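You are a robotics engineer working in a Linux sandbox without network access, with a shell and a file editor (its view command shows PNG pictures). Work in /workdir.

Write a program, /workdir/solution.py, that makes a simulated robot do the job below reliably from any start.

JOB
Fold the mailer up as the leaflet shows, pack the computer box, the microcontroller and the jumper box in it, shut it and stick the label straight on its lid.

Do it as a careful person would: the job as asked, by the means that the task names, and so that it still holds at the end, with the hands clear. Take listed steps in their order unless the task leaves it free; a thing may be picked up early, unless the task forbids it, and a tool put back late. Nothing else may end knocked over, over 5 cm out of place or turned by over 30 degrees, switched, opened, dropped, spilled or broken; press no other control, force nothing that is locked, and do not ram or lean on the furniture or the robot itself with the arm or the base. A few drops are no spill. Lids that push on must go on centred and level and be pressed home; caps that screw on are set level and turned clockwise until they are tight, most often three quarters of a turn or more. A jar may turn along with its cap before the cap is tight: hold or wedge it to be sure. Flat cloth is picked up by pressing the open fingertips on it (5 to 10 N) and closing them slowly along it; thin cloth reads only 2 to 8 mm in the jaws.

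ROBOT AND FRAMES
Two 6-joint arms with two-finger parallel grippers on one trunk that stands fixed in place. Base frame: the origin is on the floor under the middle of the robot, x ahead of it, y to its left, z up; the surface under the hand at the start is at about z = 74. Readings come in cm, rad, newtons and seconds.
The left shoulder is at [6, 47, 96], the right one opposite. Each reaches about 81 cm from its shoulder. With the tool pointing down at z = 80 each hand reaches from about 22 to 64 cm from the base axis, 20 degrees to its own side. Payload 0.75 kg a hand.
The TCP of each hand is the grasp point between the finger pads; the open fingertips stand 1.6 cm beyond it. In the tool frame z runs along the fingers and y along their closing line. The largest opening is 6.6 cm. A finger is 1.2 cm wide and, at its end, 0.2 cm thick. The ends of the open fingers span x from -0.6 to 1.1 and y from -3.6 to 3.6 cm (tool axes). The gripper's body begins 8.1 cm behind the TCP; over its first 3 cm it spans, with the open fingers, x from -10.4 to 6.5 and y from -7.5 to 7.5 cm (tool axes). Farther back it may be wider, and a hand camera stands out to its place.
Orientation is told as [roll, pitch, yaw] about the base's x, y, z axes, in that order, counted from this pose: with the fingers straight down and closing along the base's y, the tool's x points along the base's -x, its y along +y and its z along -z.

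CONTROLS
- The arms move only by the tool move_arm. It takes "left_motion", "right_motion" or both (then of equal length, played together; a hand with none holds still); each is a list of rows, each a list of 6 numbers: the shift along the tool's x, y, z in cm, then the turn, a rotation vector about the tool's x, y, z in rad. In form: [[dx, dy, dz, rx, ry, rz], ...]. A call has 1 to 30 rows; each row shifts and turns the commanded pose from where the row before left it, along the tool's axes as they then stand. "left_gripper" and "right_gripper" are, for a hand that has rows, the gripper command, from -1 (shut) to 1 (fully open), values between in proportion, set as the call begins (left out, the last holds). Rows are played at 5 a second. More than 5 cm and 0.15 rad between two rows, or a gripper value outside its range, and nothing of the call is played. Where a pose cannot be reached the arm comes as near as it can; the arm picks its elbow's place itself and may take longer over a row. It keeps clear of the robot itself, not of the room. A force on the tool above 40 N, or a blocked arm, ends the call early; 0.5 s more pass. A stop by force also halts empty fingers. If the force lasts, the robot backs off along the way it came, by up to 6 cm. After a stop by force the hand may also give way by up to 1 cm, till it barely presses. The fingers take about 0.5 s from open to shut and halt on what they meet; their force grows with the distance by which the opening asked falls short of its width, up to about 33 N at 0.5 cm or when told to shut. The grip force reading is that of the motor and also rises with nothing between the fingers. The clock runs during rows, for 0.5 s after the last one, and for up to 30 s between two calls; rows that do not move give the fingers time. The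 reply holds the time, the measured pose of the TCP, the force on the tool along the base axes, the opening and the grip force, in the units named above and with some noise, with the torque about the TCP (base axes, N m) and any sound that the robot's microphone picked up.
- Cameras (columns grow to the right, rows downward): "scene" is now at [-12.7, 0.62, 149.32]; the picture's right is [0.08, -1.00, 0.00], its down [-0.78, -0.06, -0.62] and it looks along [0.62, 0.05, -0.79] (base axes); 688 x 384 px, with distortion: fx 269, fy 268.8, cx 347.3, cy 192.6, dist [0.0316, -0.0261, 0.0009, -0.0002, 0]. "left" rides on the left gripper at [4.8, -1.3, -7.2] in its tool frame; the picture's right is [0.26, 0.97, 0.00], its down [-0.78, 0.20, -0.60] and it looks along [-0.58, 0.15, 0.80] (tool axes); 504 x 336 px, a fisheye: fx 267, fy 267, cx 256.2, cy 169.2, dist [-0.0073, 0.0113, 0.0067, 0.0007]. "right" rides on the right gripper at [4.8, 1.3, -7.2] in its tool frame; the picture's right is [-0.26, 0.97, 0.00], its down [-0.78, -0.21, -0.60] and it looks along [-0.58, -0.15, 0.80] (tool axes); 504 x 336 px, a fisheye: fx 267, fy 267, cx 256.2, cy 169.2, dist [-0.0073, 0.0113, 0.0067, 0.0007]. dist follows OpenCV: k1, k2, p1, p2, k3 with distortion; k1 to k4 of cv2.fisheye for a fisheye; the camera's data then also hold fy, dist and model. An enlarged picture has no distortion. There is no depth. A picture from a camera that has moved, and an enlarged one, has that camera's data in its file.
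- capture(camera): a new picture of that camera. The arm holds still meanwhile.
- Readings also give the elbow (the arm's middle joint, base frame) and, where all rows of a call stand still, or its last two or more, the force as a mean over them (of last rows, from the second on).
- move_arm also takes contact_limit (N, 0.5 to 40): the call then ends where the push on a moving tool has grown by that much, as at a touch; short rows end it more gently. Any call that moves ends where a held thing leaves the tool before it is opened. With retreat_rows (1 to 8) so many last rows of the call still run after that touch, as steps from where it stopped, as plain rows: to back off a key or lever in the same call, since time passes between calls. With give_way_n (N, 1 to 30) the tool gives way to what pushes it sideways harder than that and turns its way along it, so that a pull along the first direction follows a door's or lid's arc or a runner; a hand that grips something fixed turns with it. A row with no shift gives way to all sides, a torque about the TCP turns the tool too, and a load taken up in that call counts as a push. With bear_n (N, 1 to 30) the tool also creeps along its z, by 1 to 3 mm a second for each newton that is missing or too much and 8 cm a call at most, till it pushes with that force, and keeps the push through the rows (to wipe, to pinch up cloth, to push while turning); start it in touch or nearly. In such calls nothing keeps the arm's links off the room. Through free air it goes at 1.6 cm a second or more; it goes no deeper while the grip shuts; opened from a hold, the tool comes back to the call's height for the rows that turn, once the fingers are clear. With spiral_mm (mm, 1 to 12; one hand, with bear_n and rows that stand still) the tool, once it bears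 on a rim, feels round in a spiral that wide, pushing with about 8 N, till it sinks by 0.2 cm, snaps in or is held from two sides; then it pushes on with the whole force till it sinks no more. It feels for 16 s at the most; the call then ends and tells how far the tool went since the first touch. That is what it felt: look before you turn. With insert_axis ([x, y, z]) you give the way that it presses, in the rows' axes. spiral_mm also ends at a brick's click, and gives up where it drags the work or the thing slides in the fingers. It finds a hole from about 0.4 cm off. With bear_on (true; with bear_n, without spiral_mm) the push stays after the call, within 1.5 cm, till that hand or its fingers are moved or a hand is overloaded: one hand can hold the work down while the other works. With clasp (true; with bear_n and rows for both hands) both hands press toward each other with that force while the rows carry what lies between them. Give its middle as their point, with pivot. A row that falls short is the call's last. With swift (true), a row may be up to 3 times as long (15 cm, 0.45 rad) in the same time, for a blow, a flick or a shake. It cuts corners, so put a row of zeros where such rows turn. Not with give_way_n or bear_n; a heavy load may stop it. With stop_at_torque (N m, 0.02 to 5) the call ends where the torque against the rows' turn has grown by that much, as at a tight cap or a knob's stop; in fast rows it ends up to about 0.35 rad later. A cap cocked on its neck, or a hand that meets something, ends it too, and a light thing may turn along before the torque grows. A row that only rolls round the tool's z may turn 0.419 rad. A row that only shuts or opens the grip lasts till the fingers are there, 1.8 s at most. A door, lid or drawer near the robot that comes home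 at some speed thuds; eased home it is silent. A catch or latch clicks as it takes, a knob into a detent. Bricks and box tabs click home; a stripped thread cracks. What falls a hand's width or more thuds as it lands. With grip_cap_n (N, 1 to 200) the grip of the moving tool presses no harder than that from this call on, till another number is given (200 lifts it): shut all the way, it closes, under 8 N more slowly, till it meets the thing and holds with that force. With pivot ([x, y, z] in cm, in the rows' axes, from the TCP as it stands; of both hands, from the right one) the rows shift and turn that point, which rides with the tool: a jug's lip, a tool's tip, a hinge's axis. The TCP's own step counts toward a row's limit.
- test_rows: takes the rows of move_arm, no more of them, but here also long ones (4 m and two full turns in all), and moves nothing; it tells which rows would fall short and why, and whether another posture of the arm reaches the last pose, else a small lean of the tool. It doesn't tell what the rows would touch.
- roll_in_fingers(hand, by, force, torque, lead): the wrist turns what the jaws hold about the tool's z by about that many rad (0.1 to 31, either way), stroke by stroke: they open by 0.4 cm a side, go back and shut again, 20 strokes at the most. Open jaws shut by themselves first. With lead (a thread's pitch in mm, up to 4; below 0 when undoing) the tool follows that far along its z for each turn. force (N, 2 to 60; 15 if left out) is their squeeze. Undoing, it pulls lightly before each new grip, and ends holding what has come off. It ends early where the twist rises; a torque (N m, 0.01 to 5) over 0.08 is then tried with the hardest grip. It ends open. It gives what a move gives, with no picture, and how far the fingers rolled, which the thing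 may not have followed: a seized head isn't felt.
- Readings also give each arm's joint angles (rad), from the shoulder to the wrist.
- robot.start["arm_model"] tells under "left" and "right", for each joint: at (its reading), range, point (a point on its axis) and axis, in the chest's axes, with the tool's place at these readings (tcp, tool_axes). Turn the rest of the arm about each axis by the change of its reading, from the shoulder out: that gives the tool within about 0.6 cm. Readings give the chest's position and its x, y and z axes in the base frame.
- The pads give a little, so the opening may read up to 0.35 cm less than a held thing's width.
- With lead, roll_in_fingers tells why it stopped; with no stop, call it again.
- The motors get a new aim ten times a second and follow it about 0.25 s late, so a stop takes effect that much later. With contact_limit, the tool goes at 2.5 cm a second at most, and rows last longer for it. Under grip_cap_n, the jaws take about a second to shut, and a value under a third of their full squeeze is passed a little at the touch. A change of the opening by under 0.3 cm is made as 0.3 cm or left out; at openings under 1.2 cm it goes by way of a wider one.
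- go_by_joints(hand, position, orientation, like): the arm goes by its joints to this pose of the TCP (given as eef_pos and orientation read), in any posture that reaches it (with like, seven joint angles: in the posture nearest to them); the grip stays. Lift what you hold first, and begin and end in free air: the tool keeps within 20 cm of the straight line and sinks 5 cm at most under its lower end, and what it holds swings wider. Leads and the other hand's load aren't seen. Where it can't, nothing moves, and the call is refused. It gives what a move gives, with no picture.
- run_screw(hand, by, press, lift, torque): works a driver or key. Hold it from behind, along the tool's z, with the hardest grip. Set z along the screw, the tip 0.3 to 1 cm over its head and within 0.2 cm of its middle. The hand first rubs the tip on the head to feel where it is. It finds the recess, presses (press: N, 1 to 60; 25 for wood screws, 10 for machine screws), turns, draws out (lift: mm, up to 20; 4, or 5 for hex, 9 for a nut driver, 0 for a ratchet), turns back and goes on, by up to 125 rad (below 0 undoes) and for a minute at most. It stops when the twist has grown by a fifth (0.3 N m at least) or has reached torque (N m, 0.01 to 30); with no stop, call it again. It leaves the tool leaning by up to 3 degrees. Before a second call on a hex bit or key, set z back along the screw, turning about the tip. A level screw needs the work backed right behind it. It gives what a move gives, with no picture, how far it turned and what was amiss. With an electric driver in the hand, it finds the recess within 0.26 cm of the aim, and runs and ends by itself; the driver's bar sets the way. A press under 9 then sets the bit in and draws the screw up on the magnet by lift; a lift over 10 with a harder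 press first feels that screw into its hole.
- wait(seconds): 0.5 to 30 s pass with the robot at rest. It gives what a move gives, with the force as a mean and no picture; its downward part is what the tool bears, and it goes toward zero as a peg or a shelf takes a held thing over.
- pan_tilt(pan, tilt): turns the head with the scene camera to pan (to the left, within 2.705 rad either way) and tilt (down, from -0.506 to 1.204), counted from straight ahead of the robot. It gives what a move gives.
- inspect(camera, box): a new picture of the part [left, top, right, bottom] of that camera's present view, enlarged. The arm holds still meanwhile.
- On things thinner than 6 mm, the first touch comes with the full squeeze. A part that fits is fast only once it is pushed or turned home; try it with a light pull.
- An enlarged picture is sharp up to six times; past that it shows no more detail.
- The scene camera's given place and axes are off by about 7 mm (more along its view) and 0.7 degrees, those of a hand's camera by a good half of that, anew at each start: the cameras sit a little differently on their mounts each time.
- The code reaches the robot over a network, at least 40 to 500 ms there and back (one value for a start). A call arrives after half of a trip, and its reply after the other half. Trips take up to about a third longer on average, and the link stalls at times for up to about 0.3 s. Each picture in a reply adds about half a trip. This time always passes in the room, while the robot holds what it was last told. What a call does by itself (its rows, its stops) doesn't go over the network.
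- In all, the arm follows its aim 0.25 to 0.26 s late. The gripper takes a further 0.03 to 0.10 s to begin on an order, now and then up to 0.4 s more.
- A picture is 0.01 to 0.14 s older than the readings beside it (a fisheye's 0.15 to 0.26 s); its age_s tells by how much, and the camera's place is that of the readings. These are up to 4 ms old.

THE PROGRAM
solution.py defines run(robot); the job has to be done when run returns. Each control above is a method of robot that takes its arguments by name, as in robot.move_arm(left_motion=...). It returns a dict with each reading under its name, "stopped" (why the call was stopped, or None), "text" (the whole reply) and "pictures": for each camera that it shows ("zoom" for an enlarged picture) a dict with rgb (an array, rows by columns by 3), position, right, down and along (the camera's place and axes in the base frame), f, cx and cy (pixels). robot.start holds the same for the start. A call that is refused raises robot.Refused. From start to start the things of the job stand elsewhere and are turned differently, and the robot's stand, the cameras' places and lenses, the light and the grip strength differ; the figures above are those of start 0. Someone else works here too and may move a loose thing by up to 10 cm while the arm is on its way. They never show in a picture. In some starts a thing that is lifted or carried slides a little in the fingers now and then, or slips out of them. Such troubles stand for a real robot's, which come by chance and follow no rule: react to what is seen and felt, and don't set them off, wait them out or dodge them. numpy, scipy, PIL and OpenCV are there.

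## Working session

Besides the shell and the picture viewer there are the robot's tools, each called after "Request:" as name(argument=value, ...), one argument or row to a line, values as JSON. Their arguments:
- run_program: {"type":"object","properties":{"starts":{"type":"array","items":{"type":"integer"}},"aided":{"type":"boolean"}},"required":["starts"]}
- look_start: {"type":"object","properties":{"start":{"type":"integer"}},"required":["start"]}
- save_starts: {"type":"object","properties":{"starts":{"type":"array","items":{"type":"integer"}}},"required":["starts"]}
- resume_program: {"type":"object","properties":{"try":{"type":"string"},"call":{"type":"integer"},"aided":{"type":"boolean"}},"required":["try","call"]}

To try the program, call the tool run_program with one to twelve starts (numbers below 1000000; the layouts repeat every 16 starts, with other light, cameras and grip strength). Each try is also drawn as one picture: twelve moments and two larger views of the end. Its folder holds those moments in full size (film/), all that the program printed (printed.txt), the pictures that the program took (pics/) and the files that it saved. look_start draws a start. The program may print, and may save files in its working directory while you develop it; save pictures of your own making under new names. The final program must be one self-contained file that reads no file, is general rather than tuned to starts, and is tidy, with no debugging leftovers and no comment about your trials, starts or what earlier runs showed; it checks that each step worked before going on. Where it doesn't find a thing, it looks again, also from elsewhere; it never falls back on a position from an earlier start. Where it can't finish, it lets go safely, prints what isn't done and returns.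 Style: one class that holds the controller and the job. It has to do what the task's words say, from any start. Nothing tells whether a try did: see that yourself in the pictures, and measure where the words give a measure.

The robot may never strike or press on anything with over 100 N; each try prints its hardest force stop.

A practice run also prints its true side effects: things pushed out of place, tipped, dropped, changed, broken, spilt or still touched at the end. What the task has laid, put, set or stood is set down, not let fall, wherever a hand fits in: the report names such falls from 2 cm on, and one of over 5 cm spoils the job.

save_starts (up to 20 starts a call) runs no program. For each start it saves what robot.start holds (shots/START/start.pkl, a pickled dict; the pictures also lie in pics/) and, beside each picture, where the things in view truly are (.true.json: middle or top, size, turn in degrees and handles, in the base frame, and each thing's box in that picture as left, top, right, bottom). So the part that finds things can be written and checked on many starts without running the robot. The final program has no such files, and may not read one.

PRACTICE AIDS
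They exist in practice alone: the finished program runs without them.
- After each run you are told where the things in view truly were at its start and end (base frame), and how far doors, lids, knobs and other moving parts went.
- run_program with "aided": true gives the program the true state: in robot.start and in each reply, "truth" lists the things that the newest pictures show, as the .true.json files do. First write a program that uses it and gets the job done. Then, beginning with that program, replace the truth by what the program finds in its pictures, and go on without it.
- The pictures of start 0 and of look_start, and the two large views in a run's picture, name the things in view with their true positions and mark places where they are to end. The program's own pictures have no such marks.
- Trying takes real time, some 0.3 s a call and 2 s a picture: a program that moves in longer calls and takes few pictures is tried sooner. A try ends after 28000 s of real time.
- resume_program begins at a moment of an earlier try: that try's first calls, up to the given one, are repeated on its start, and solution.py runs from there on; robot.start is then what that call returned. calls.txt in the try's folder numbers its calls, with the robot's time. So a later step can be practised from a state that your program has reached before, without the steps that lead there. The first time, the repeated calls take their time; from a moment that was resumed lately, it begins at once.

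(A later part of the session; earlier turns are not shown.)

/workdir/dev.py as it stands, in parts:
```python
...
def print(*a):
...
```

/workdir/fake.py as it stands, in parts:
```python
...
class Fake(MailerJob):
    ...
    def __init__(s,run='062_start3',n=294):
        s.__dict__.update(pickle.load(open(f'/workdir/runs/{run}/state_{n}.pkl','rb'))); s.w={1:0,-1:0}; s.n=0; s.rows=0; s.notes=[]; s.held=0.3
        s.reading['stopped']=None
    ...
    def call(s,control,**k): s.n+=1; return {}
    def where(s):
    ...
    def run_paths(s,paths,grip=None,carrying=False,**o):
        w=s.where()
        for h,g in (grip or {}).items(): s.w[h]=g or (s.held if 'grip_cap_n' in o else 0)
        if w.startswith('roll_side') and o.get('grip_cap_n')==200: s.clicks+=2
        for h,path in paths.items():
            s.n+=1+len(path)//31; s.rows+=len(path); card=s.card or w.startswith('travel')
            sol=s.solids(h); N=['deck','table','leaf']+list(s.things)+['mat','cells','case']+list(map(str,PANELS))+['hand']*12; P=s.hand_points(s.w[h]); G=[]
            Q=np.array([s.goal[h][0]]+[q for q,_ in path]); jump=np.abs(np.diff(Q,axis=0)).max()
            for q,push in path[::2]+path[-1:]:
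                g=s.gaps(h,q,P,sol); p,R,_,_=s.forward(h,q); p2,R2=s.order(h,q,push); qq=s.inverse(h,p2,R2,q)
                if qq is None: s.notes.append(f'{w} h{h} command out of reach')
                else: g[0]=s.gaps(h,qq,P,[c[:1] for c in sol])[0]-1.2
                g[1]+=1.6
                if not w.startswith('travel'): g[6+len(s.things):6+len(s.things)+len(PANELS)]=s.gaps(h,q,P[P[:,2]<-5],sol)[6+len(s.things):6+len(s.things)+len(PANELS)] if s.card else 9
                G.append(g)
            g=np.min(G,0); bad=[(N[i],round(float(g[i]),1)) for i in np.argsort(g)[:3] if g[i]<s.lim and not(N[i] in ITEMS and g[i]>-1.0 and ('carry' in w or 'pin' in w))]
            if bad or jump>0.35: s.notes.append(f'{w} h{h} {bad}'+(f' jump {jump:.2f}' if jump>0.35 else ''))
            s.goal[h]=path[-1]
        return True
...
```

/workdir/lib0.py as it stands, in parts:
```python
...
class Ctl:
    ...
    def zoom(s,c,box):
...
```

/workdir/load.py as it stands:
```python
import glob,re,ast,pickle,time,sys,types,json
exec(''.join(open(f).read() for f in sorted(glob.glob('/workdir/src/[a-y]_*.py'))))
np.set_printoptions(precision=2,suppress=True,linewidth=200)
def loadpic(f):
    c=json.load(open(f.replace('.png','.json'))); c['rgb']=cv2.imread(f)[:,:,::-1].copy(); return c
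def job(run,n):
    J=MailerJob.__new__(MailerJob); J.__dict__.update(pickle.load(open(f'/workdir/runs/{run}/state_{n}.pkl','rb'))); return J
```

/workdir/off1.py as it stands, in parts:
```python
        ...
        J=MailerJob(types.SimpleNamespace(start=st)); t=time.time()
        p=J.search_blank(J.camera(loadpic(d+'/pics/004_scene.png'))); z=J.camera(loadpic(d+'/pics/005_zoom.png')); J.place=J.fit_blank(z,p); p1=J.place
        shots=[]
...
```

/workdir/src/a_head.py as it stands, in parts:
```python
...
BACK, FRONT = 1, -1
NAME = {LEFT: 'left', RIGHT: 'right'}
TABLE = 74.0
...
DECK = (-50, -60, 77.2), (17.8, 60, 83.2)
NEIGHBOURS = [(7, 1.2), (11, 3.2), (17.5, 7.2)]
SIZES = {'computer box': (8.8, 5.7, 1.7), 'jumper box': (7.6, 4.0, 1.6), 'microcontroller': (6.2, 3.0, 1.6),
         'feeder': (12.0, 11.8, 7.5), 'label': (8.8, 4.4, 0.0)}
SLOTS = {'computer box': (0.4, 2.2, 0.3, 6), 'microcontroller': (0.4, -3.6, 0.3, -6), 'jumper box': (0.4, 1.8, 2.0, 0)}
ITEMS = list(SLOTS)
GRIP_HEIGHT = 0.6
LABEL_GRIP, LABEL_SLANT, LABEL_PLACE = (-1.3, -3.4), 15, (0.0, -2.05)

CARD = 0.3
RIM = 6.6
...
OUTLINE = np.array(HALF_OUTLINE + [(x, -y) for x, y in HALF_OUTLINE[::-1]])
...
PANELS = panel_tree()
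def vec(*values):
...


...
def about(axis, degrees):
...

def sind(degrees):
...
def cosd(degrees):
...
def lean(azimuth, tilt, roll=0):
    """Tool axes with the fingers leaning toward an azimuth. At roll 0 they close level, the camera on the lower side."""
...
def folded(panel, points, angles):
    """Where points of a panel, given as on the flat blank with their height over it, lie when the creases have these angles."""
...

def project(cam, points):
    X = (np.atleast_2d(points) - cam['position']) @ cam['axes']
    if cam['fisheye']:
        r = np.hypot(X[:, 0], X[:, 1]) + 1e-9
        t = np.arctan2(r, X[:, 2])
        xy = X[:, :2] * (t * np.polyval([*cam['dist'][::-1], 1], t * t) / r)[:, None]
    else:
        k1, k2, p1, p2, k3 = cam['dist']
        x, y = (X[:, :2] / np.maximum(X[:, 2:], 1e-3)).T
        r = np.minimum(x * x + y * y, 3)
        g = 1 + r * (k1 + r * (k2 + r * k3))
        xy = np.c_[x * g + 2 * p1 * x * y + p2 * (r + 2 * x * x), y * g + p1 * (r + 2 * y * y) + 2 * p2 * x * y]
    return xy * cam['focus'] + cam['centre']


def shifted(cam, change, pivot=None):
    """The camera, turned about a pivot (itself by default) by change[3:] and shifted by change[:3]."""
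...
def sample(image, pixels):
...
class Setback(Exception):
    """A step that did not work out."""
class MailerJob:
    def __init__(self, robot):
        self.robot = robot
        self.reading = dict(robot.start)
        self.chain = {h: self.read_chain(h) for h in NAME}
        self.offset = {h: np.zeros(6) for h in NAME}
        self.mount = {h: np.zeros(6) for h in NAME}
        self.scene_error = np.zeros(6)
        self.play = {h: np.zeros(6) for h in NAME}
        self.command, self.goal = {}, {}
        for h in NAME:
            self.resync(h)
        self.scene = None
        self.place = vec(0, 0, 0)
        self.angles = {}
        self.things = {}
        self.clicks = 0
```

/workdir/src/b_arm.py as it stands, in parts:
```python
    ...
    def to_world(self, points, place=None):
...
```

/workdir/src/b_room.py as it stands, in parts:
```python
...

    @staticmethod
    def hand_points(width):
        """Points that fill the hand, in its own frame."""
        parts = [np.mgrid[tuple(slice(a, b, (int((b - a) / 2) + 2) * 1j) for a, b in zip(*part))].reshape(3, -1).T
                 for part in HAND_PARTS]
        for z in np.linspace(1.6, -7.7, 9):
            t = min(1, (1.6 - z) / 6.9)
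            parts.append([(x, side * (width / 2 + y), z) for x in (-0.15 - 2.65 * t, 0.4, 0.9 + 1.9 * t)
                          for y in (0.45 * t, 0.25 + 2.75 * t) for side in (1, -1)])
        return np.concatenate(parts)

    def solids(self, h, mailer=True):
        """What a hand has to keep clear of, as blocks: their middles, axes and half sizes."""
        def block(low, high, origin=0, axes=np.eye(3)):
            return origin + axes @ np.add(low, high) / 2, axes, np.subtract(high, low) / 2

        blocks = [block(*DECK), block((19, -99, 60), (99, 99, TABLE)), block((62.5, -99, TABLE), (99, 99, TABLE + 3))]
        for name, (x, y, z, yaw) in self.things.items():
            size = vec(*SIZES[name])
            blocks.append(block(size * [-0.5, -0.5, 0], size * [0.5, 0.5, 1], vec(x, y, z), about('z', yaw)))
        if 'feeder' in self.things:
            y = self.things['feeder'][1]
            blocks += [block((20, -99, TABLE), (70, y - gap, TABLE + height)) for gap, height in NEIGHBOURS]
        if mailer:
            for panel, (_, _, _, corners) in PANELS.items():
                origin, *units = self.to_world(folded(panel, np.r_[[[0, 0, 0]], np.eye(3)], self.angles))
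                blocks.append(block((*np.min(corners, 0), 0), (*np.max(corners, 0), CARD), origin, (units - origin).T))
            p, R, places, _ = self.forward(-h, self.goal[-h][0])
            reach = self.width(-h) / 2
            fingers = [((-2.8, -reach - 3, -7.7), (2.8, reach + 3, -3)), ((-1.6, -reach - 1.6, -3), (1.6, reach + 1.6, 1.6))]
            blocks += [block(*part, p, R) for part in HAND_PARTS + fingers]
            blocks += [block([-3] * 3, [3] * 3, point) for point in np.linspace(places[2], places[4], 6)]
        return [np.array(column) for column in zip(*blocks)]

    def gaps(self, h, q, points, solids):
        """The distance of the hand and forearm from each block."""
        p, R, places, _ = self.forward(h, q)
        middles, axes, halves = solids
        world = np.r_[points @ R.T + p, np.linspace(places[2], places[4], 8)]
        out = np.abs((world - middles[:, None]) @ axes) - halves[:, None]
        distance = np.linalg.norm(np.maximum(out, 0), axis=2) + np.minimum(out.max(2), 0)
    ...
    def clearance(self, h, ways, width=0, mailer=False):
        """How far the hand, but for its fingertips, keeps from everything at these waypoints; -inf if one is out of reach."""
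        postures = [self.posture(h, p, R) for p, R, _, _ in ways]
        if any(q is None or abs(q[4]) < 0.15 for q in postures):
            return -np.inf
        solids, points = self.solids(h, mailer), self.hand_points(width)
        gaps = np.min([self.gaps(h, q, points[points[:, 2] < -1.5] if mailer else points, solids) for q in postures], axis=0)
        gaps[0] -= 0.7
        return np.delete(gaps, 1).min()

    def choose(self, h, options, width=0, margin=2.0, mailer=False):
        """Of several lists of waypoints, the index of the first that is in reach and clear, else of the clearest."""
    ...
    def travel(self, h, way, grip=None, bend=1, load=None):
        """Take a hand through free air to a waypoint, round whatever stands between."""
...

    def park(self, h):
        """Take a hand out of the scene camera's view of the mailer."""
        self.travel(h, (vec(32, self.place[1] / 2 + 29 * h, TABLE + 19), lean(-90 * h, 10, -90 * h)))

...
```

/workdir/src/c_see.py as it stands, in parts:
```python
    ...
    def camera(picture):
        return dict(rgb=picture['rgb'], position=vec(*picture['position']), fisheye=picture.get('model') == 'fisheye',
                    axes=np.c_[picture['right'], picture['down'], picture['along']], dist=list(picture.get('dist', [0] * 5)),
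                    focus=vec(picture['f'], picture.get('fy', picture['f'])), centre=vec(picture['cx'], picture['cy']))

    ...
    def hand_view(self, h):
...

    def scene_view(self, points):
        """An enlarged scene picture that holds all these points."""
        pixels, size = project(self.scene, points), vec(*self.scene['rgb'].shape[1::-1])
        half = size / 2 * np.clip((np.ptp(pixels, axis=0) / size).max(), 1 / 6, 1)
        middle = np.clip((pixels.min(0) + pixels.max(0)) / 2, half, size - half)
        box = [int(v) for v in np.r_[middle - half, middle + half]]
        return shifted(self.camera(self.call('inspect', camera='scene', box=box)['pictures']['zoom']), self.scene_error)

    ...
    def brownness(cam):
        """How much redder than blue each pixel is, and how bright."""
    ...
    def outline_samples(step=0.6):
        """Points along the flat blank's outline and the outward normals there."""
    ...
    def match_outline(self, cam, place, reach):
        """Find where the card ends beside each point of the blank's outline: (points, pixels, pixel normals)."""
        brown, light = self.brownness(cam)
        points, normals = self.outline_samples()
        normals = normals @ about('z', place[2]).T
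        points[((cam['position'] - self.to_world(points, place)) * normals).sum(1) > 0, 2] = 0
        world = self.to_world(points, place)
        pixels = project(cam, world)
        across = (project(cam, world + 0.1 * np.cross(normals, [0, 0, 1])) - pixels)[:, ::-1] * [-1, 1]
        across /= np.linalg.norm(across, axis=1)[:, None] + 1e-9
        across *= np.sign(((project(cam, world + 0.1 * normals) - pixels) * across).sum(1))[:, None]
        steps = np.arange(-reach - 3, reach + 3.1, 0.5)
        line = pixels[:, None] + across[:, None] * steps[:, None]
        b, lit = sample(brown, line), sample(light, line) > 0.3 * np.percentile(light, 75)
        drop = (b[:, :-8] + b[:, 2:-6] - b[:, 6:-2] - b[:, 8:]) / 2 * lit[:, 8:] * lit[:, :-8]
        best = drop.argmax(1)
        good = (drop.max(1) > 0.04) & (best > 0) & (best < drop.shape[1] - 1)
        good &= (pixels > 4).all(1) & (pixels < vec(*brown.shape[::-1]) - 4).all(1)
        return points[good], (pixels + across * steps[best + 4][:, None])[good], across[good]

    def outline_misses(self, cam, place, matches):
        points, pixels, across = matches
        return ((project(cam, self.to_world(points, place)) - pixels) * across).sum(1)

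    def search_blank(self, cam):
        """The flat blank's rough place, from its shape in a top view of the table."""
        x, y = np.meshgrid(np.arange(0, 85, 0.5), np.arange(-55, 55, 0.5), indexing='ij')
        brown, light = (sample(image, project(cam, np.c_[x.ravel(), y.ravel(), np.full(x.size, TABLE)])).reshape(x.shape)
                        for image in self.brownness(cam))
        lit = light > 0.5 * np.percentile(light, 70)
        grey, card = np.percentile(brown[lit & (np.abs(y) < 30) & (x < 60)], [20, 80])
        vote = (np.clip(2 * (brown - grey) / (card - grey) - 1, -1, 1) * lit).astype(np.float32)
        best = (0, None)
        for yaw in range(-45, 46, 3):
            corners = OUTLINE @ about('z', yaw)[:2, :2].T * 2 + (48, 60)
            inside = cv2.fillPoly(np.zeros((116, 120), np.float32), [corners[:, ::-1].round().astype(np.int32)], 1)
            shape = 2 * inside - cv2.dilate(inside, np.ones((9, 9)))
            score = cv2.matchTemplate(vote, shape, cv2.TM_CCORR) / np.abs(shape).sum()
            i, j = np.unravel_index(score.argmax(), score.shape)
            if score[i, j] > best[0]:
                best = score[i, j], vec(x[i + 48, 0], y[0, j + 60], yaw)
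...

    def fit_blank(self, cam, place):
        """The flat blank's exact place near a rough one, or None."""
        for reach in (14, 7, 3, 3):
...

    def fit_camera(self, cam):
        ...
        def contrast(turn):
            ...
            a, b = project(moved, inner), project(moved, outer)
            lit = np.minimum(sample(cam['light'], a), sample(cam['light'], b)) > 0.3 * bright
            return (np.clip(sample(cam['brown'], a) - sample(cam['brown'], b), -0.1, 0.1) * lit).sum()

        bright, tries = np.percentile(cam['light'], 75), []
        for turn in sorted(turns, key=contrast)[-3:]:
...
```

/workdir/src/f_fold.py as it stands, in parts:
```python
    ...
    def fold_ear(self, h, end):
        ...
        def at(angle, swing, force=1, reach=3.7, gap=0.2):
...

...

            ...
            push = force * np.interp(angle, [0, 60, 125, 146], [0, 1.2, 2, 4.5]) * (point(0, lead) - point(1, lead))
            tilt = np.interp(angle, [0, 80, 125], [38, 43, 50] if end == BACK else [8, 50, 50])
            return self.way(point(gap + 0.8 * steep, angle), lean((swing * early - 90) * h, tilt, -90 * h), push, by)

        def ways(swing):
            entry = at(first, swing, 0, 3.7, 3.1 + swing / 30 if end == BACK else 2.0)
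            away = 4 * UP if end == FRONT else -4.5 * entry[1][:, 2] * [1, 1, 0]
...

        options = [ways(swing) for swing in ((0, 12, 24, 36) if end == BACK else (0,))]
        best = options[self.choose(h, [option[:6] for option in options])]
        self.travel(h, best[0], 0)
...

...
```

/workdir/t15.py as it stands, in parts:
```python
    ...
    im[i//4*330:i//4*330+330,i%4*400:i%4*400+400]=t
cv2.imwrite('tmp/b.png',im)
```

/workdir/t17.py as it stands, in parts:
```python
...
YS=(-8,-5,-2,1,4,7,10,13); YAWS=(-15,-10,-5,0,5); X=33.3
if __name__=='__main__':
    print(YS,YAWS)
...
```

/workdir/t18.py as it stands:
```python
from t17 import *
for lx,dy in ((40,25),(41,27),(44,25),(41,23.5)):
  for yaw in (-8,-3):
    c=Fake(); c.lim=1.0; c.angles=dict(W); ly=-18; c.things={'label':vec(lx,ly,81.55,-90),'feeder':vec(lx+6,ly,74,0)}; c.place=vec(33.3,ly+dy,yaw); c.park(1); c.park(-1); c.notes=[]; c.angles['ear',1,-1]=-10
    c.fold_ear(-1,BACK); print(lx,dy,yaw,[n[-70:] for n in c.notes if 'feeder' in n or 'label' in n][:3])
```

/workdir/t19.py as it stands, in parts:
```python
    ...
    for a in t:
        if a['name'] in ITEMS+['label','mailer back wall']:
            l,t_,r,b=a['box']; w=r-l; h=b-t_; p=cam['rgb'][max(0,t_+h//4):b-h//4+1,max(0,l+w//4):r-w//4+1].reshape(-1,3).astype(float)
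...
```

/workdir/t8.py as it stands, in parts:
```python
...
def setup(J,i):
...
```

```bash
cd /workdir && python3 - <<'E'
def sub(f,a,b):
    s=open(f).read(); assert a in s,a; open(f,'w').write(s.replace(a,b))
sub('src/f_fold.py',"3.1 + swing / 30 if end == BACK else 2.0","1.9 + 0.7 * h + swing / 40 if end == BACK else 2.0")
sub('src/f_fold.py',"((0, 12, 24, 36) if end == BACK","((0, 12, 24, 36, 46) if end == BACK")
sub('src/f_fold.py',"[38, 43, 50] if","[43, 45, 50] if")
sub('src/a_head.py',"'label': (8.8, 4.4, 0.0)}","'label': (8.8, 4.4, 0.0)}")
sub('t19.py',"if a['name'] in ITEMS","if 'box' in a and a['name'] in ITEMS")
sub('t18.py',"[n[-70:] for n in c.notes if 'feeder' in n or 'label' in n][:3]","[re.findall(r'(feeder|label)., (\\S+?)\\)',n) for n in c.notes if 'fold_ear' in n][:4]")
E
export OMP_NUM_THREADS=1; python3 t18.py | tr -d "'" | cut -c1-200; python3 t19.py
```

```text
('computer box', True) 16 [0.2  0.21 0.23] [0.27 0.28 0.29] [0.4  0.42 0.44] [278.5 339.  400. ]
('microcontroller', True) 16 [0.33 0.34 0.35] [0.22 0.23 0.24] [0.34 0.36 0.38] [279.88 374.75 472.75]
('jumper box', True) 16 [0.42 0.45 0.48] [0.32 0.36 0.37] [0.08 0.12 0.16] [258.12 444.   502.62]
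('label', True) 16 [0.32 0.33 0.35] [0.32 0.32 0.33] [0.29 0.3  0.32] [608.5  706.   759.75]
('mailer back wall', True) 8 [0.41 0.41 0.42] [0.31 0.31 0.32] [0.2  0.21 0.22] [372.1  425.5  507.85]
('computer box', False) 30 [0.19 0.22 0.25] [0.27 0.28 0.29] [0.39 0.42 0.45] [223.05 395.5  464.5 ]
('microcontroller', False) 29 [0.31 0.34 0.35] [0.2  0.24 0.3 ] [0.27 0.36 0.38] [179.6 387.  605.8]
('jumper box', False) 21 [0.38 0.44 0.48] [0.34 0.36 0.38] [0.09 0.13 0.21] [318. 482. 545.]
('label', False) 29 [0.32 0.32 0.38] [0.32 0.32 0.33] [0.23 0.31 0.32] [432.4 734.  764.6]
('mailer back wall', False) 16 [0.38 0.4  0.42] [0.31 0.32 0.33] [0.2  0.22 0.24] [363.   479.   611.75]Traceback (most recent call last):
  File "/workdir/t18.py", line 5, in <module>
    c.fold_ear(-1,BACK); print(lx,dy,yaw,[re.findall(r'(feeder|label)., (\S+?)\)',n) for n in c.notes if 'fold_ear' in n][:4])
    ~~~~~~~~~~^^^^^^^^^
  File "<string>", line 820, in fold_ear
  File "<string>", line 291, in move
load.Setback: the right hand cannot reach [35.9 -5.4 76.1]
```

```bash
cd /workdir && python3 - <<'E'
def sub(f,a,b):
    s=open(f).read(); assert a in s,a; open(f,'w').write(s.replace(a,b))
sub('src/f_fold.py',"self.choose(h, [option[:6] for option in options])","self.choose(h, options, margin=1.2)")
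sub('src/b_room.py',"for q in postures):\n            return -np.inf","for q in postures) or np.abs(np.diff(postures, axis=0)).max() > 2:\n            return -np.inf")
E
export OMP_NUM_THREADS=1; python3 t18.py | tr -d "'" | cut -c1-200
```

```text
40 25 -8 [[(label, 0.3)], [(label, 0.1), (feeder, 0.7)], [(label, 0.2), (feeder, 0.6)], [(feeder, 0.4)]]
40 25 -3 [[(feeder, 0.0), (label, 0.0)], [(feeder, -0.2), (label, 0.2)], [(label, 0.0), (feeder, 0.3)], [(label, 0.4)]]
41 27 -8 [[]]
41 27 -3 [[(label, 0.2)], [(label, 0.2), (feeder, 1.0)], [(label, 0.7)]]
44 25 -8 [[], [(feeder, 0.6), (label, 0.9)], [(feeder, 0.7)]]
44 25 -3 [[], [(feeder, 0.8)]]
41 23.5 -8 [[(label, 0.7)], [(label, 0.0)], [(feeder, 0.2), (label, 0.5)], [(feeder, 0.3), (label, 0.4)]]
41 23.5 -3 [[(label, 0.3)], [(label, 0.1), (feeder, 0.5)], [(feeder, 0.2), (label, 0.6)], [(feeder, 0.3)]]
```

```bash
cd /workdir && python3 - <<'E'
def sub(f,a,b):
    s=open(f).read(); assert a in s,a; open(f,'w').write(s.replace(a,b))
sub('src/a_head.py',"NEIGHBOURS = [(7, 1.2), (11, 3.2), (17.5, 7.2)]\n","""MAT_LOAD = [(0, 1.2), (3.5, 3.2), (10.3, 7.2)]
TINTS = {'card': ((1, 0, -1), 0.13), 'computer box': ((-1, 0, 1), 0.09), 'microcontroller': ((0.7, -1.4, 0.7), 0.09),
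         'jumper box': ((-0.35, 1.35, -1), 0.135), 'mat': ((-0.7, 1.4, -0.7), 0.08)}
GRID = np.stack(np.meshgrid(np.arange(-10, 85, 0.5), np.arange(-70, 70, 0.5), indexing='ij'), -1)
""")
sub('src/a_head.py',"        self.things = {}\n","        self.things = {}\n        self.strip = -99, 99\n        self.card_levels = None\n        self.label_grip = vec(*LABEL_GRIP)\n")
sub('src/a_head.py',"LABEL_GRIP, LABEL_SLANT, LABEL_PLACE = (-1.3, -3.4), 15, (0.0, -2.05)","LABEL_GRIP, LABEL_PLACE = (-1.3, -3.4, 15), (0.0, -2.05)")
sub('src/a_head.py',"def project(cam, points):",'''def slabs(angles):
    """The corners of every panel, under and upper face, in the mailer's frame."""
    return [folded(panel, [(x, y, z) for x, y in PANELS[panel][3] for z in (0, CARD)], angles) for panel in PANELS]


def corners(name, pose):
    """The corners of a thing whose underside's middle lies at a pose (x, y, z, yaw), those of its underside first."""
    box = np.array([(x, y, z) for z in (0, 2) for x, y in ((1, 1), (-1, 1), (-1, -1), (1, -1))]) * SIZES[name] / 2
    return box @ about('z', pose[3]).T + pose[:3]


def project(cam, points):''')
sub('src/b_room.py',"""        if 'feeder' in self.things:
            y = self.things['feeder'][1]
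            blocks += [block((20, -99, TABLE), (70, y - gap, TABLE + height)) for gap, height in NEIGHBOURS]
""","""        blocks += [block((28, -150, TABLE), (60, self.strip[0] - inset, TABLE + height)) for inset, height in MAT_LOAD]
        blocks.append(block((25, self.strip[1], TABLE), (53, 150, TABLE + 2)))
""")
sub('fake.py',"['mat','cells','case']","['mat','cells','case','frames']"); 
s=open('fake.py').read().replace("6+len(s.things)","7+len(s.things)").replace("s.w={1:0,-1:0};","s.w={1:0,-1:0}; s.strip=(-99,99); s.label_grip=vec(*LABEL_GRIP);"); open('fake.py','w').write(s)

s=open('src/c_see.py').read()
a=s.index("    @staticmethod\n    def brownness"); b=s.index("    @staticmethod\n    def outline_samples")
s=s[:a]+'''    @staticmethod
    def tint(cam, kind):
        """How much of a thing's colour each pixel has, and which pixels are too bright to show a hand."""
        maps = cam['maps']
        if not maps:
            maps['rgb'] = cv2.GaussianBlur(cam['rgb'].astype(np.float32), (0, 0), 0.8)
            maps['light'] = maps['rgb'].sum(2)
            maps['lit'] = (maps['light'] > 0.3 * np.percentile(maps['light'], 75)).astype(np.float32)
        if kind == 'label':
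            return cv2.morphologyEx(maps['rgb'].min(2), cv2.MORPH_CLOSE, np.ones((5, 5))) / 400, np.ones_like(maps['lit'])
        if kind not in maps:
            maps[kind] = maps['rgb'] @ np.float32(TINTS[kind][0]) / (maps['light'] + 30)
        return maps[kind], maps['lit']

    def edges(self, cam, kind, pixels, across, reach):
        """Where a colour ends on lines across an expected edge: the pixels, which were found and which were in plain view."""
        tint, lit = self.tint(cam, kind)
        steps = np.arange(-round(reach) - 3, round(reach) + 3.1, 0.5)
        line = pixels[:, None] + across[:, None] * steps[:, None]
        value, lit = sample(tint, line), sample(lit, line) > 0.5
        drop = (value[:, :-8] + value[:, 2:-6] - value[:, 6:-2] - value[:, 8:]) / 2 * lit[:, 8:] * lit[:, :-8]
        best, inside = drop.argmax(1), ((pixels > 4) & (pixels < vec(*tint.shape[::-1]) - 4)).all(1)
        found = inside & (drop.max(1) > 0.04) & (best > 0) & (best < drop.shape[1] - 1)
        return pixels + across * steps[best + 4][:, None], found, inside & lit.all(1)

    @staticmethod
    def silhouette(cam, parts, step):
        """Points on the outline that convex parts have together, as weights on their corners; and the outline's direction."""
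        points = np.concatenate(parts)
        seen = (points - cam['position']) @ cam['axes']
        flat, pick, rows, hulls, first = seen[:, :2] / seen[:, 2:], np.eye(len(points)), [], [], 0
        for part in parts:
            hull = first + cv2.convexHull(np.float32(1000 * flat[first:first + len(part)]), returnPoints=False).ravel()
            hulls.append((flat[hull], flat[np.roll(hull, -1)] - flat[hull]))
            first += len(part)
            for a, b in zip(hull, np.roll(hull, -1)):
                count = int(np.linalg.norm(points[a] - points[b]) / step)
                rows += [((1 - t) * pick[a] + t * pick[b], pick[b] - pick[a]) for t in (np.arange(count) + 0.5) / max(count, 1)]
        weights, along = map(np.array, zip(*rows))
        at, out = (weights @ seen)[:, :2] / (weights @ seen)[:, 2:], (along @ flat)[:, ::-1] * [1, -1]
        probe = at + out / (np.linalg.norm(out, axis=1)[:, None] + 1e-9) * 0.4 / seen[:, 2].mean()
        free = np.ones(len(at), bool)
        for start, side in hulls:
            free &= (((probe[:, None] - start) * side[:, ::-1] * [-1, 1]).sum(2) < 0).any(1)
        return weights[free], along[free]

    def fit_shape(self, cam, kind, shape, start, spread, reaches, step=0.4):
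        """Fit the values of which `shape` makes convex parts to where a colour ends; also tells the share of outline that agrees."""
        values = start = np.array(start, float)
        for reach in reaches:
            parts = shape(values)
            weights, along = self.silhouette(cam, parts, step)
            points = np.concatenate(parts)
            scale = cam['focus'][0] / np.linalg.norm(points.mean(0) - cam['position'])
            pixels = project(cam, weights @ points)
            across = (project(cam, (weights + 0.01 * along) @ points) - pixels)[:, ::-1] * [1, -1]
            across /= np.linalg.norm(across, axis=1)[:, None] + 1e-9
            target, found, visible = self.edges(cam, kind, pixels, across, max(2, reach * scale))
            if found.sum() < 12:
                return values, 0
            trust = 1 / (1 + np.maximum(0, (weights @ points)[found, 2] - points[:, 2].min() - RIM) / 4)

            def misses(v):
                off = ((project(cam, weights[found] @ np.concatenate(shape(v))) - target[found]) * across[found]).sum(1)
                return np.r_[trust * off * 10 / scale, (v - start) / spread]

            fit = least_squares(misses, values, loss='cauchy', f_scale=max(1, 3 * reach), x_scale=spread, max_nfev=6)
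            values = fit.x
        return values, (np.abs(fit.fun[:len(trust)]) < 1.8).sum() / max((visible | found).sum(), 0.4 * len(found))

    @staticmethod
    def top_view(cam, image, height):
        """A picture as from straight above, true for what lies at this height over the table."""
        pixels = project(cam, np.c_[GRID.reshape(-1, 2), np.full(GRID[..., 0].size, TABLE + height)])
        inside = ((pixels > 0) & (pixels < image.shape[::-1])).all(1)
        return np.float32(sample(image, pixels) * inside).reshape(GRID.shape[:2])

    @staticmethod
    def search(vote, outline, yaws, rim):
        """Where in a top view of votes from -1 to 1 a shape lies best: its score and its place (x, y, yaw)."""
        half, best = int(2 * np.linalg.norm(outline, axis=1).max()) + rim, (0, None)
        vote = cv2.copyMakeBorder(np.float32(vote), half, half, half, half, cv2.BORDER_CONSTANT)
        for yaw in yaws:
            points = (outline @ about('z', yaw)[:2, :2].T * 2 + half)[:, ::-1].round().astype(np.int32)
            inside = cv2.fillPoly(np.zeros((2 * half + 1,) * 2, np.float32), [points], 1)
            shape = 2 * inside - cv2.dilate(inside, np.ones((2 * rim + 1,) * 2))
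            score = cv2.matchTemplate(vote, shape, cv2.TM_CCORR) / np.abs(shape).sum()
            if score.max() > best[0]:
                best = score.max(), vec(*GRID[np.unravel_index(score.argmax(), score.shape)], yaw)
        return best

'''+s[b:]
a=s.index("        steps = np.arange(-reach - 3"); b=s.index("    def outline_misses")
s=s[:a]+"        pixels, found, _ = self.edges(cam, 'card', pixels, across, reach)\n        return points[found], pixels[found], across[found]\n\n"+s[b:]
s=s.replace("        brown, light = self.brownness(cam)\n        points, normals = self.outline_samples()","        points, normals = self.outline_samples()")
a=s.index("        x, y = np.meshgrid(np.arange(0, 85"); b=s.index("    def fit_blank")
s=s[:a]+'''        brown, lit = (self.top_view(cam, image, 0) for image in self.tint(cam, 'card'))
        light, (x, y) = self.top_view(cam, cam['maps']['light'], 0), GRID.transpose(2, 0, 1)
        lit *= light > 0.5 * np.percentile(light[(np.abs(y) < 55) & (x > 0)], 70)
        grey, card = np.percentile(brown[(lit > 0) & (np.abs(y) < 30) & (x > 0) & (x < 60)], [20, 80])
        score, place = self.search(np.clip(2 * (brown - grey) / (card - grey) - 1, -1, 1) * lit, OUTLINE, range(-45, 46, 3), 4)
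        self.card_levels = grey, card
        return place if score > 0.4 else None

'''+s[b:]
s=s.replace("        self.brownness(cam)\n","        brown, lit = self.tint(cam, 'card')\n")
s=s.replace("""            lit = np.minimum(sample(cam['light'], a), sample(cam['light'], b)) > 0.3 * bright
            return (np.clip(sample(cam['brown'], a) - sample(cam['brown'], b), -0.1, 0.1) * lit).sum()

        bright, tries = np.percentile(cam['light'], 75), []""","""            return (np.clip(sample(brown, a) - sample(brown, b), -0.1, 0.1) * sample(lit, a) * sample(lit, b)).sum()

        tries = []""")
s=s.replace("return dict(rgb=picture['rgb'], position","return dict(rgb=picture['rgb'], maps={}, position")
s=s.replace('''    def scene_view(self, points):
        """An enlarged scene picture that holds all these points."""
''','''    def wide_view(self):
        return shifted(self.camera(self.call('capture', camera='scene')['pictures']['scene']), self.scene_error)

    def scene_view(self, points, margin=0):
        """An enlarged scene picture that holds all these points, with a margin round them."""
        points = np.concatenate([points + vec(x, y, 0) * margin for x in (-1, 1) for y in (-1, 1)])
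''')
open('src/c_see.py','w').write(s)

s=open('src/d_survey.py').read()
s+='''
    def find_strip(self):
        """How far the free part of the table reaches to the right, up to the mat, and to the left, up to the card frames."""
        cam, (x, y) = self.wide_view(), GRID.transpose(2, 0, 1)
        lit = self.top_view(cam, self.tint(cam, 'card')[1], 0) * (x > 28) * (x < 53) > 0.9
        green = self.top_view(cam, self.tint(cam, 'mat')[0], 0.6) > TINTS['mat'][1]
        brown = self.top_view(cam, self.tint(cam, 'card')[0], 1.5) > 0.3 * self.card_levels[0] + 0.7 * self.card_levels[1]
        known = np.zeros(x.shape, np.uint8)
        for outline in [self.to_world(np.c_[OUTLINE, 0 * OUTLINE[:, 0]])] + [corners(*thing)[:4] for thing in self.things.items()]:
            cv2.fillPoly(known, [np.int32(2 * (outline[:, :2] - GRID[0, 0]))[:, ::-1]], 1)
        lit &= cv2.dilate(known, np.ones((9, 9))) == 0
        right = y[0, ((green & lit).sum(0) > 6) & (y[0] < self.place[1] - 15)]
        left = y[0, ((brown & lit).sum(0) > 4) & (y[0] > self.place[1] + 15)]
        self.strip = right.max(initial=-99) + 0.5, left.min(initial=99) - 0.5

    def fit_thing(self, cam, name, pose, reaches=(1.2, 0.6, 0.3, 0.2)):
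        """A thing's exact pose near a rough one, or None."""
        values, share = self.fit_shape(cam, name, lambda v: [corners(name, vec(v[0], v[1], pose[2], v[2]))],
                                       pose[[0, 1, 3]], vec(2, 2, 20), reaches, 0.25)
        return vec(values[0], values[1], pose[2], values[2]) if share > 0.55 else None

    def search_thing(self, cam, name, height):
        """A thing's rough pose on the free part of the table, or None."""
        tint, lit = (self.top_view(cam, image, height + SIZES[name][2] * 0.7) for image in self.tint(cam, name))
        x, y = GRID.transpose(2, 0, 1)
        allowed = (x > 19) & (x < (60 if name == 'label' else 74)) & (y > self.strip[0] - 6) & (y < self.strip[1] + 12)
        if name == 'label':
            vote = np.interp(tint, np.percentile(tint[allowed], [10, 99.5]), [-1, 1])
        else:
            vote = np.clip((tint - TINTS[name][1]) / 0.04, -1, 1) * lit
            vote[self.top_view(cam, self.tint(cam, 'mat')[0], 0.6) > 0.09 + 0.05 * (name == 'jumper box')] = -1
        yaws = range(-130, -49, 5) if name == 'label' else range(-90, 90, 9)
        score, place = self.search(np.where(allowed, vote, -1), corners(name, np.zeros(4))[:4, :2], yaws, 2)
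        return vec(place[0], place[1], TABLE + height, place[2]) if score > 0.3 else None

    def views(self):
        """Pictures of the table: from the head, again with the hands farther out, then from each hand."""
        yield self.wide_view()
        for h in NAME:
            self.park(h, 40)
        yield self.wide_view()
        for h in NAME:
            self.travel(h, (vec(38, self.place[1] + 19 * h, TABLE + 27), lean(0, 25, 180)), 6.6)
            yield self.hand_view(h)
            self.park(h)

    def find(self, name):
        """Find one of the goods, or the label and with it its feeder."""
        for cam in self.views():
            pose = self.search_thing(cam, name, SIZES['feeder'][2] if name == 'label' else 0)
            if pose is not None:
                pose = self.fit_thing(cam if cam['fisheye'] else self.scene_view(corners(name, pose), 4), name, pose)
            if pose is not None:
                self.things[name] = pose
                if name == 'label':
                    self.things['feeder'] = vec(pose[0] - 6 * sind(pose[3]), pose[1] + 6 * cosd(pose[3]), TABLE, pose[3] + 90)
                return pose
        raise Setback(f'the {name} was not found')

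    def overlap(self, cam, vote, place, angles, slack=0):
        """How well the mailer's shape covers what looks like card when shifted by up to `slack` cells, and that shift."""
        mask = np.zeros(vote.shape, np.float32)
        for slab in slabs(angles):
            hull = cv2.convexHull(np.int32(4 * project(cam, self.to_world(slab, place)) - 6))
            cv2.fillConvexPoly(mask, hull, 1, shift=4)
        shape = 1.5 * mask - 0.5 * cv2.dilate(mask, np.ones((7, 7)))
        score = cv2.matchTemplate(cv2.copyMakeBorder(vote, *[slack] * 4, cv2.BORDER_CONSTANT), shape, cv2.TM_CCORR)
        return score.max(), 4 * (vec(*np.unravel_index(score.argmax(), score.shape)[::-1]) - slack)

    def fit_mailer(self, cam, doubtful):
        """The part-folded mailer's place and crease angles in a picture, and the share of its outline that agrees."""
        (brown, lit), (grey, card) = self.tint(cam, 'card'), self.card_levels
        vote = np.float32(np.clip(4 * (brown - grey) / (card - grey) - 2, -1, 1) * lit)
        vote, place, angles = cv2.resize(vote, None, fx=0.25, fy=0.25, interpolation=cv2.INTER_AREA), self.place, dict(self.angles)
        for turns in (range(-24, 25, 4), range(-3, 4, 2)):
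            tries = [(*self.overlap(cam, vote, place + (0, 0, turn), angles, 24), turn) for turn in turns]
            _, shift, turn = max(tries, key=lambda found: found[0])
            origin, *ends = project(cam, self.to_world((0, 0, 3), place) + np.eye(3)[[2, 0, 1]] * [1, 1, 0])
            place = place + (*np.linalg.solve((ends - origin).T, shift), turn)
            for panel, (low, high) in doubtful.items():
                angles[panel] = max(np.linspace(low, high, 1 + int((high - low) / 5)), key=lambda angle: self.overlap(
                    cam, vote, place, {**angles, panel: angle})[0] - 0.05 * abs(angle - self.angles.get(panel, 0)))
        loose = self.loose_creases(doubtful)

        def shape(v):
            return [self.to_world(slab, v[:3]) for slab in slabs({**angles, **dict(zip(loose, v[3:]))})]

        values, share = self.fit_shape(cam, 'card', shape, [*place, *(angles.get(panel, 0) for panel in loose)],
                                       vec(2, 2, 8, *[3] * len(loose)), (1.2, 0.6, 0.3), 0.6)
        return values[:3], {**angles, **dict(zip(loose, values[3:]))}, share

    def loose_creases(self, doubtful):
        """The creases whose angles are to be read from a picture: the doubtful ones and those that the tall parts stand on."""
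        standing = [panel for panel in (('wall', BACK), ('wall', FRONT)) if self.angles.get(panel)]
        return list(dict.fromkeys([*doubtful, *standing, *['lid'] * bool(standing)]))

    def locate(self, doubtful=None):
        """See where the mailer is now. Creases named with a range of angles are looked for all over that range."""
        for margin in (3, 11, 4, 16, 4):
            view = self.scene_view(self.to_world(np.concatenate(slabs(self.angles))), margin)
            place, angles, share = self.fit_mailer(view, doubtful or {})
            moved = np.linalg.norm(place[:2] - self.place[:2])
            if share > 0.4 or margin > 10:
                self.place = place
            if share > 0.55 and margin < 10 and moved < 4:
                self.angles = angles
                return
        raise Setback('the mailer was lost from sight')
'''
open('src/d_survey.py','w').write(s)
sub('src/b_room.py',"def park(self, h):","def park(self, h, out=29):"); sub('src/b_room.py',"self.place[1] / 2 + 29 * h","self.place[1] / 2 + out * h")
E
cat > t20.py <<'E'
from t8 import *
J=job('062_start3',294); J.scene_error=np.zeros(6)
for i in range(16):
    T=setup(J,i); tr=dict(J.things); cam=MailerJob.camera(loadpic(f'shots/{i}/pics/000_scene.png')); J.wide_view=lambda:cam; J.strip=(-99,99)
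    J.place=J.search_blank(cam); out=[J.place,np.round(J.card_levels,2)]; J.find_strip(); out.append(np.round(np.array(J.strip)-tr['label'][1],1)); out.append(J.strip[1]-J.strip[0])
    for k in ITEMS+['label']:
        p=J.search_thing(cam,k,7.5 if k=='label' else 0)
        out.append(None if p is None else (p[:2]-tr[k][:2]).round(0) if k in tr else p)
    print(i,*out)
E
python3 t20.py
```

```text
0 [29.  -3.5 -6. ] [0.07 0.21] [-9.8 50.2] 60.0 [-2.  0.] [-1.  0.] [-2.  0.] [-1.  0.]
1 [ 35.   -3.5 -18. ] [0.04 0.19] [-8.6 51.9] 60.5 [0. 0.] [ 1. -0.] [ 1. -0.] [ 1. -0.]
2 [33.   1.5  6. ] [0.05 0.18] [-9.9 51.1] 61.0 [ 1. -1.] [ 0. -1.] [ 1. -2.] [ 1. -1.]
3 [35.5  0.5 -6. ] [0.08 0.22] [-7.2 52.8] 60.0 [1. 1.] [0. 1.] [2. 0.] [1. 0.]
4 [ 30.    8.5 -12. ] [0.07 0.2 ] [-8.9 50.1] 59.0 [ 1. -1.] [ 0. -0.] [ 0. -1.] [ 1. -0.]
5 [28. 10. -9.] [0.05 0.2 ] [-6.6 53.4] 60.0 [1. 2.] [1. 1.] [0. 1.] [1. 1.]
6 [ 37.5   6.  -12. ] [0.05 0.19] [-9.8 51.2] 61.0 [1. 0.] [ 2. -1.] [1. 0.] [ 2. -1.]
7 [31.5  4.5 12. ] [0.04 0.18] [-8.8 50.7] 59.5 [1. 0.] [1. 0.] [1. 0.] [1. 0.]
8 [32.5 -8.   9. ] [0.05 0.19] [-8.2 51.3] 59.5 [-1.  0.] [-0.  0.] [-1.  2.] [-0.  0.]
9 [33.5  8.  -9. ] [0.06 0.19] [-7.4 51.6] 59.0 [1. 0.] [0. 0.] [0. 0.] [10. 59.]
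10 [ 28.5   8.  -21. ] [0.07 0.2 ] [-7.1 52.9] 60.0 [1. 2.] [1. 2.] [1. 2.] [1. 1.]
11 [ 29.   12.5 -15. ] [0.05 0.19] [-8.2 51.8] 60.0 [ 0. -0.] [ 0. -0.] [0. 0.] [ 1. -0.]
12 [ 31.5 -12.5   3. ] [0.04 0.18] [-8.7 52.3] 61.0 [ 1. -0.] [ 2. -1.] [2. 0.] [ 2. -1.]
13 [ 34.  10. -21.] [0.05 0.2 ] [-9.1 50.4] 59.5 [-1. -0.] [-1.  0.] [-2. -2.] [-1. -0.]
14 [30. 14.  3.] [0.07 0.2 ] [-9.3 50.7] 60.0 [-0.  1.] [-0.  1.] [-0.  1.] [16. 19.]
15 [33.5  0.5  9. ] [0.04 0.18] [-6.6 52.4] 59.0 [-0.  1.] [-1.  2.] [-0.  1.] [-1.  1.]
```

```bash
cd /workdir && for r in 062 063 066 067; do echo $r $(ls runs/${r}_start3/pics | grep 'zoom.png' | sed 's/_zoom.png//' | tr '\n' ' '); grep -E "^ +(\S+ )?M \[" runs/${r}_start3/log.txt | tail -1 | cut -c1-200; done; ls runs/05[0-4]_start3/*.pkl | tr '\n' ' '; cat > t21.py <<'E'
from load import *
def draw(J,cam,place,angles,txt):
    im=cam['rgb'][:,:,::-1].copy(); parts=[J.to_world(s,place) for s in slabs(angles)]; w,_=J.silhouette(cam,parts,0.6)
    for p in project(cam,w@np.concatenate(parts)): cv2.circle(im,tuple(np.int32(p*16)),14,(0,255,0),-1,16,4)
    cv2.putText(im,txt,(4,20),0,0.55,(0,255,255),2); return im
def mont(ims,cols,f='tmp/b.png',s=0.8):
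    ims=[cv2.resize(i,(int(688*s),int(384*s))) for i in ims]; ims+=[0*ims[0]]*(-len(ims)%cols); cv2.imwrite(f,np.vstack([np.hstack(ims[i:i+cols]) for i in range(0,len(ims),cols)]))
if __name__=='__main__':
  ims=[]; rng=np.random.default_rng(0)
  for r,n,k,doubt in (('062',294,-1,{}),('063',353,-1,{}),('066',388,-1,{('wing',1):(0,110),('wing',-1):(0,110)}),('067',434,-1,{'lid':(40,92)}),('067',409,0,{'tuck':(0,90)}),('069',442,0,{})):
    J=job(r+'_start3',n); J.card_levels=(0.08,0.22); f=sorted(glob.glob(f'runs/{r}_start3/pics/*zoom.png'))[k]; cam=shifted(MailerJob.camera(loadpic(f)),J.scene_error); p0=J.place.copy()
    for j in range(3):
        J.place=p0+rng.uniform(-1,1,3)*(3,3,14); t=time.time(); p,a,sh=J.fit_mailer(cam,doubt); print(r,f[-12:-9],p0,p,{str(k):round(v) for k,v in a.items() if k in J.loose_creases(doubt)},round(sh,2),round(time.time()-t,1))
    ims.append(draw(J,cam,p,a,r))
  mont(ims,3)
E
OMP_NUM_THREADS=1 python3 t21.py
```

```text
062 304 307 309 311 313 315 317 319 321 323 325 327 329 332 334 336 338 342 347
       M [34.2, 1.7] -9.0  {}
063 349 353 355 357 361 363 365 368 370 373 375 377 381 384 386 388 390 394 396 398 404 406 408 410 412
       M [34.2, 1.7] -9.0  {}
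066 433 441 443 447 452 472 475 477 479 481 483 485 486 489 491 493 495 497 499 502 504 507 512 515
       M [38.6, 1.3] -7.0  {}
067 454 457 459 461 464 466 468 471 473 475 476 479 481 483 485 487 489 491 493 497 502 505
       M [34.3, 1.5] -10.0  {}
runs/050_start3/state_109.pkl runs/050_start3/state_132.pkl runs/050_start3/state_147.pkl runs/050_start3/state_154.pkl runs/050_start3/state_163.pkl runs/050_start3/state_176.pkl runs/050_start3/state_178.pkl runs/051_start3/state_104.pkl runs/051_start3/state_126.pkl runs/051_start3/state_141.pkl runs/051_start3/state_153.pkl runs/051_start3/state_168.pkl runs/051_start3/state_170.pkl runs/051_start3/state_79.pkl runs/051_start3/state_87.pkl runs/052_start3/state_141.pkl runs/052_start3/state_156.pkl runs/052_start3/state_168.pkl runs/052_start3/state_183.pkl runs/052_start3/state_185.pkl runs/054_start3/state_171.pkl runs/054_start3/state_180.pkl runs/054_start3/state_186.pkl 062 347 [34.2  1.7 -9. ] [34.53  1.72 -9.52] {"('wall', 1)": 89, "('wall', -1)": 77, 'lid': 1} 0.74 0.2
062 347 [34.2  1.7 -9. ] [34.53  1.72 -9.53] {"('wall', 1)": 89, "('wall', -1)": 77, 'lid': 1} 0.74 0.2
062 347 [34.2  1.7 -9. ] [34.53  1.72 -9.5 ] {"('wall', 1)": 89, "('wall', -1)": 77, 'lid': 1} 0.73 0.5
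063 412 [34.2  1.7 -9. ] [34.53  1.71 -9.54] {"('wall', 1)": 89, "('wall', -1)": 77, 'lid': 1} 0.77 0.3
063 412 [34.2  1.7 -9. ] [34.53  1.71 -9.56] {"('wall', 1)": 89, "('wall', -1)": 77, 'lid': 1} 0.76 0.2
063 412 [34.2  1.7 -9. ] [34.53  1.71 -9.55] {"('wall', 1)": 89, "('wall', -1)": 77, 'lid': 1} 0.76 0.2
066 515 [34.2  1.7 -9. ] [24.81  1.97 -7.62] {"('wall', 1)": 89, "('wall', -1)": 88, "('wing', 1)": 95, "('wing', -1)": 110, 'lid': 1} 0.62 0.5
066 515 [34.2  1.7 -9. ] [25.18  1.93 -7.8 ] {"('wall', 1)": 89, "('wall', -1)": 88, "('wing', 1)": 95, "('wing', -1)": 100, 'lid': 2} 0.6 0.5
066 515 [34.2  1.7 -9. ] [24.83  1.98 -7.69] {"('wall', 1)": 89, "('wall', -1)": 88, "('wing', 1)": 95, "('wing', -1)": 90, 'lid': 1} 0.6 0.4
067 505 [ 34.3   1.5 -10. ] [ 34.65   1.57 -10.7 ] {"('wall', 1)": 92, "('wall', -1)": 79, 'lid': 91} 0.81 0.2
067 505 [ 34.3   1.5 -10. ] [ 34.65   1.56 -10.68] {"('wall', 1)": 92, "('wall', -1)": 79, 'lid': 91} 0.81 0.2
067 505 [ 34.3   1.5 -10. ] [ 34.65   1.56 -10.68] {"('wall', 1)": 92, "('wall', -1)": 79, 'lid': 91} 0.8 0.2
067 454 [ 34.3   1.5 -10. ] [34.54  1.72 -9.83] {"('wall', 1)": 90, "('wall', -1)": 78, 'tuck': 50, 'lid': 0} 0.76 0.3
067 454 [ 34.3   1.5 -10. ] [34.53  1.71 -9.88] {"('wall', 1)": 90, "('wall', -1)": 77, 'tuck': 50, 'lid': 1} 0.75 0.3
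067 454 [ 34.3   1.5 -10. ] [34.54  1.72 -9.84] {"('wall', 1)": 90, "('wall', -1)": 80, 'tuck': 50, 'lid': 0} 0.8 0.3
069 505 [ 40.3   0.6 -10. ] [ 34.66   1.56 -10.65] {"('wall', 1)": 92, "('wall', -1)": 78, 'lid': 89} 0.82 0.5
069 505 [ 40.3   0.6 -10. ] [ 34.67   1.55 -10.66] {"('wall', 1)": 92, "('wall', -1)": 78, 'lid': 89} 0.82 0.3
069 505 [ 40.3   0.6 -10. ] [ 34.67   1.55 -10.65] {"('wall', 1)": 92, "('wall', -1)": 78, 'lid': 89} 0.82 0.2
```

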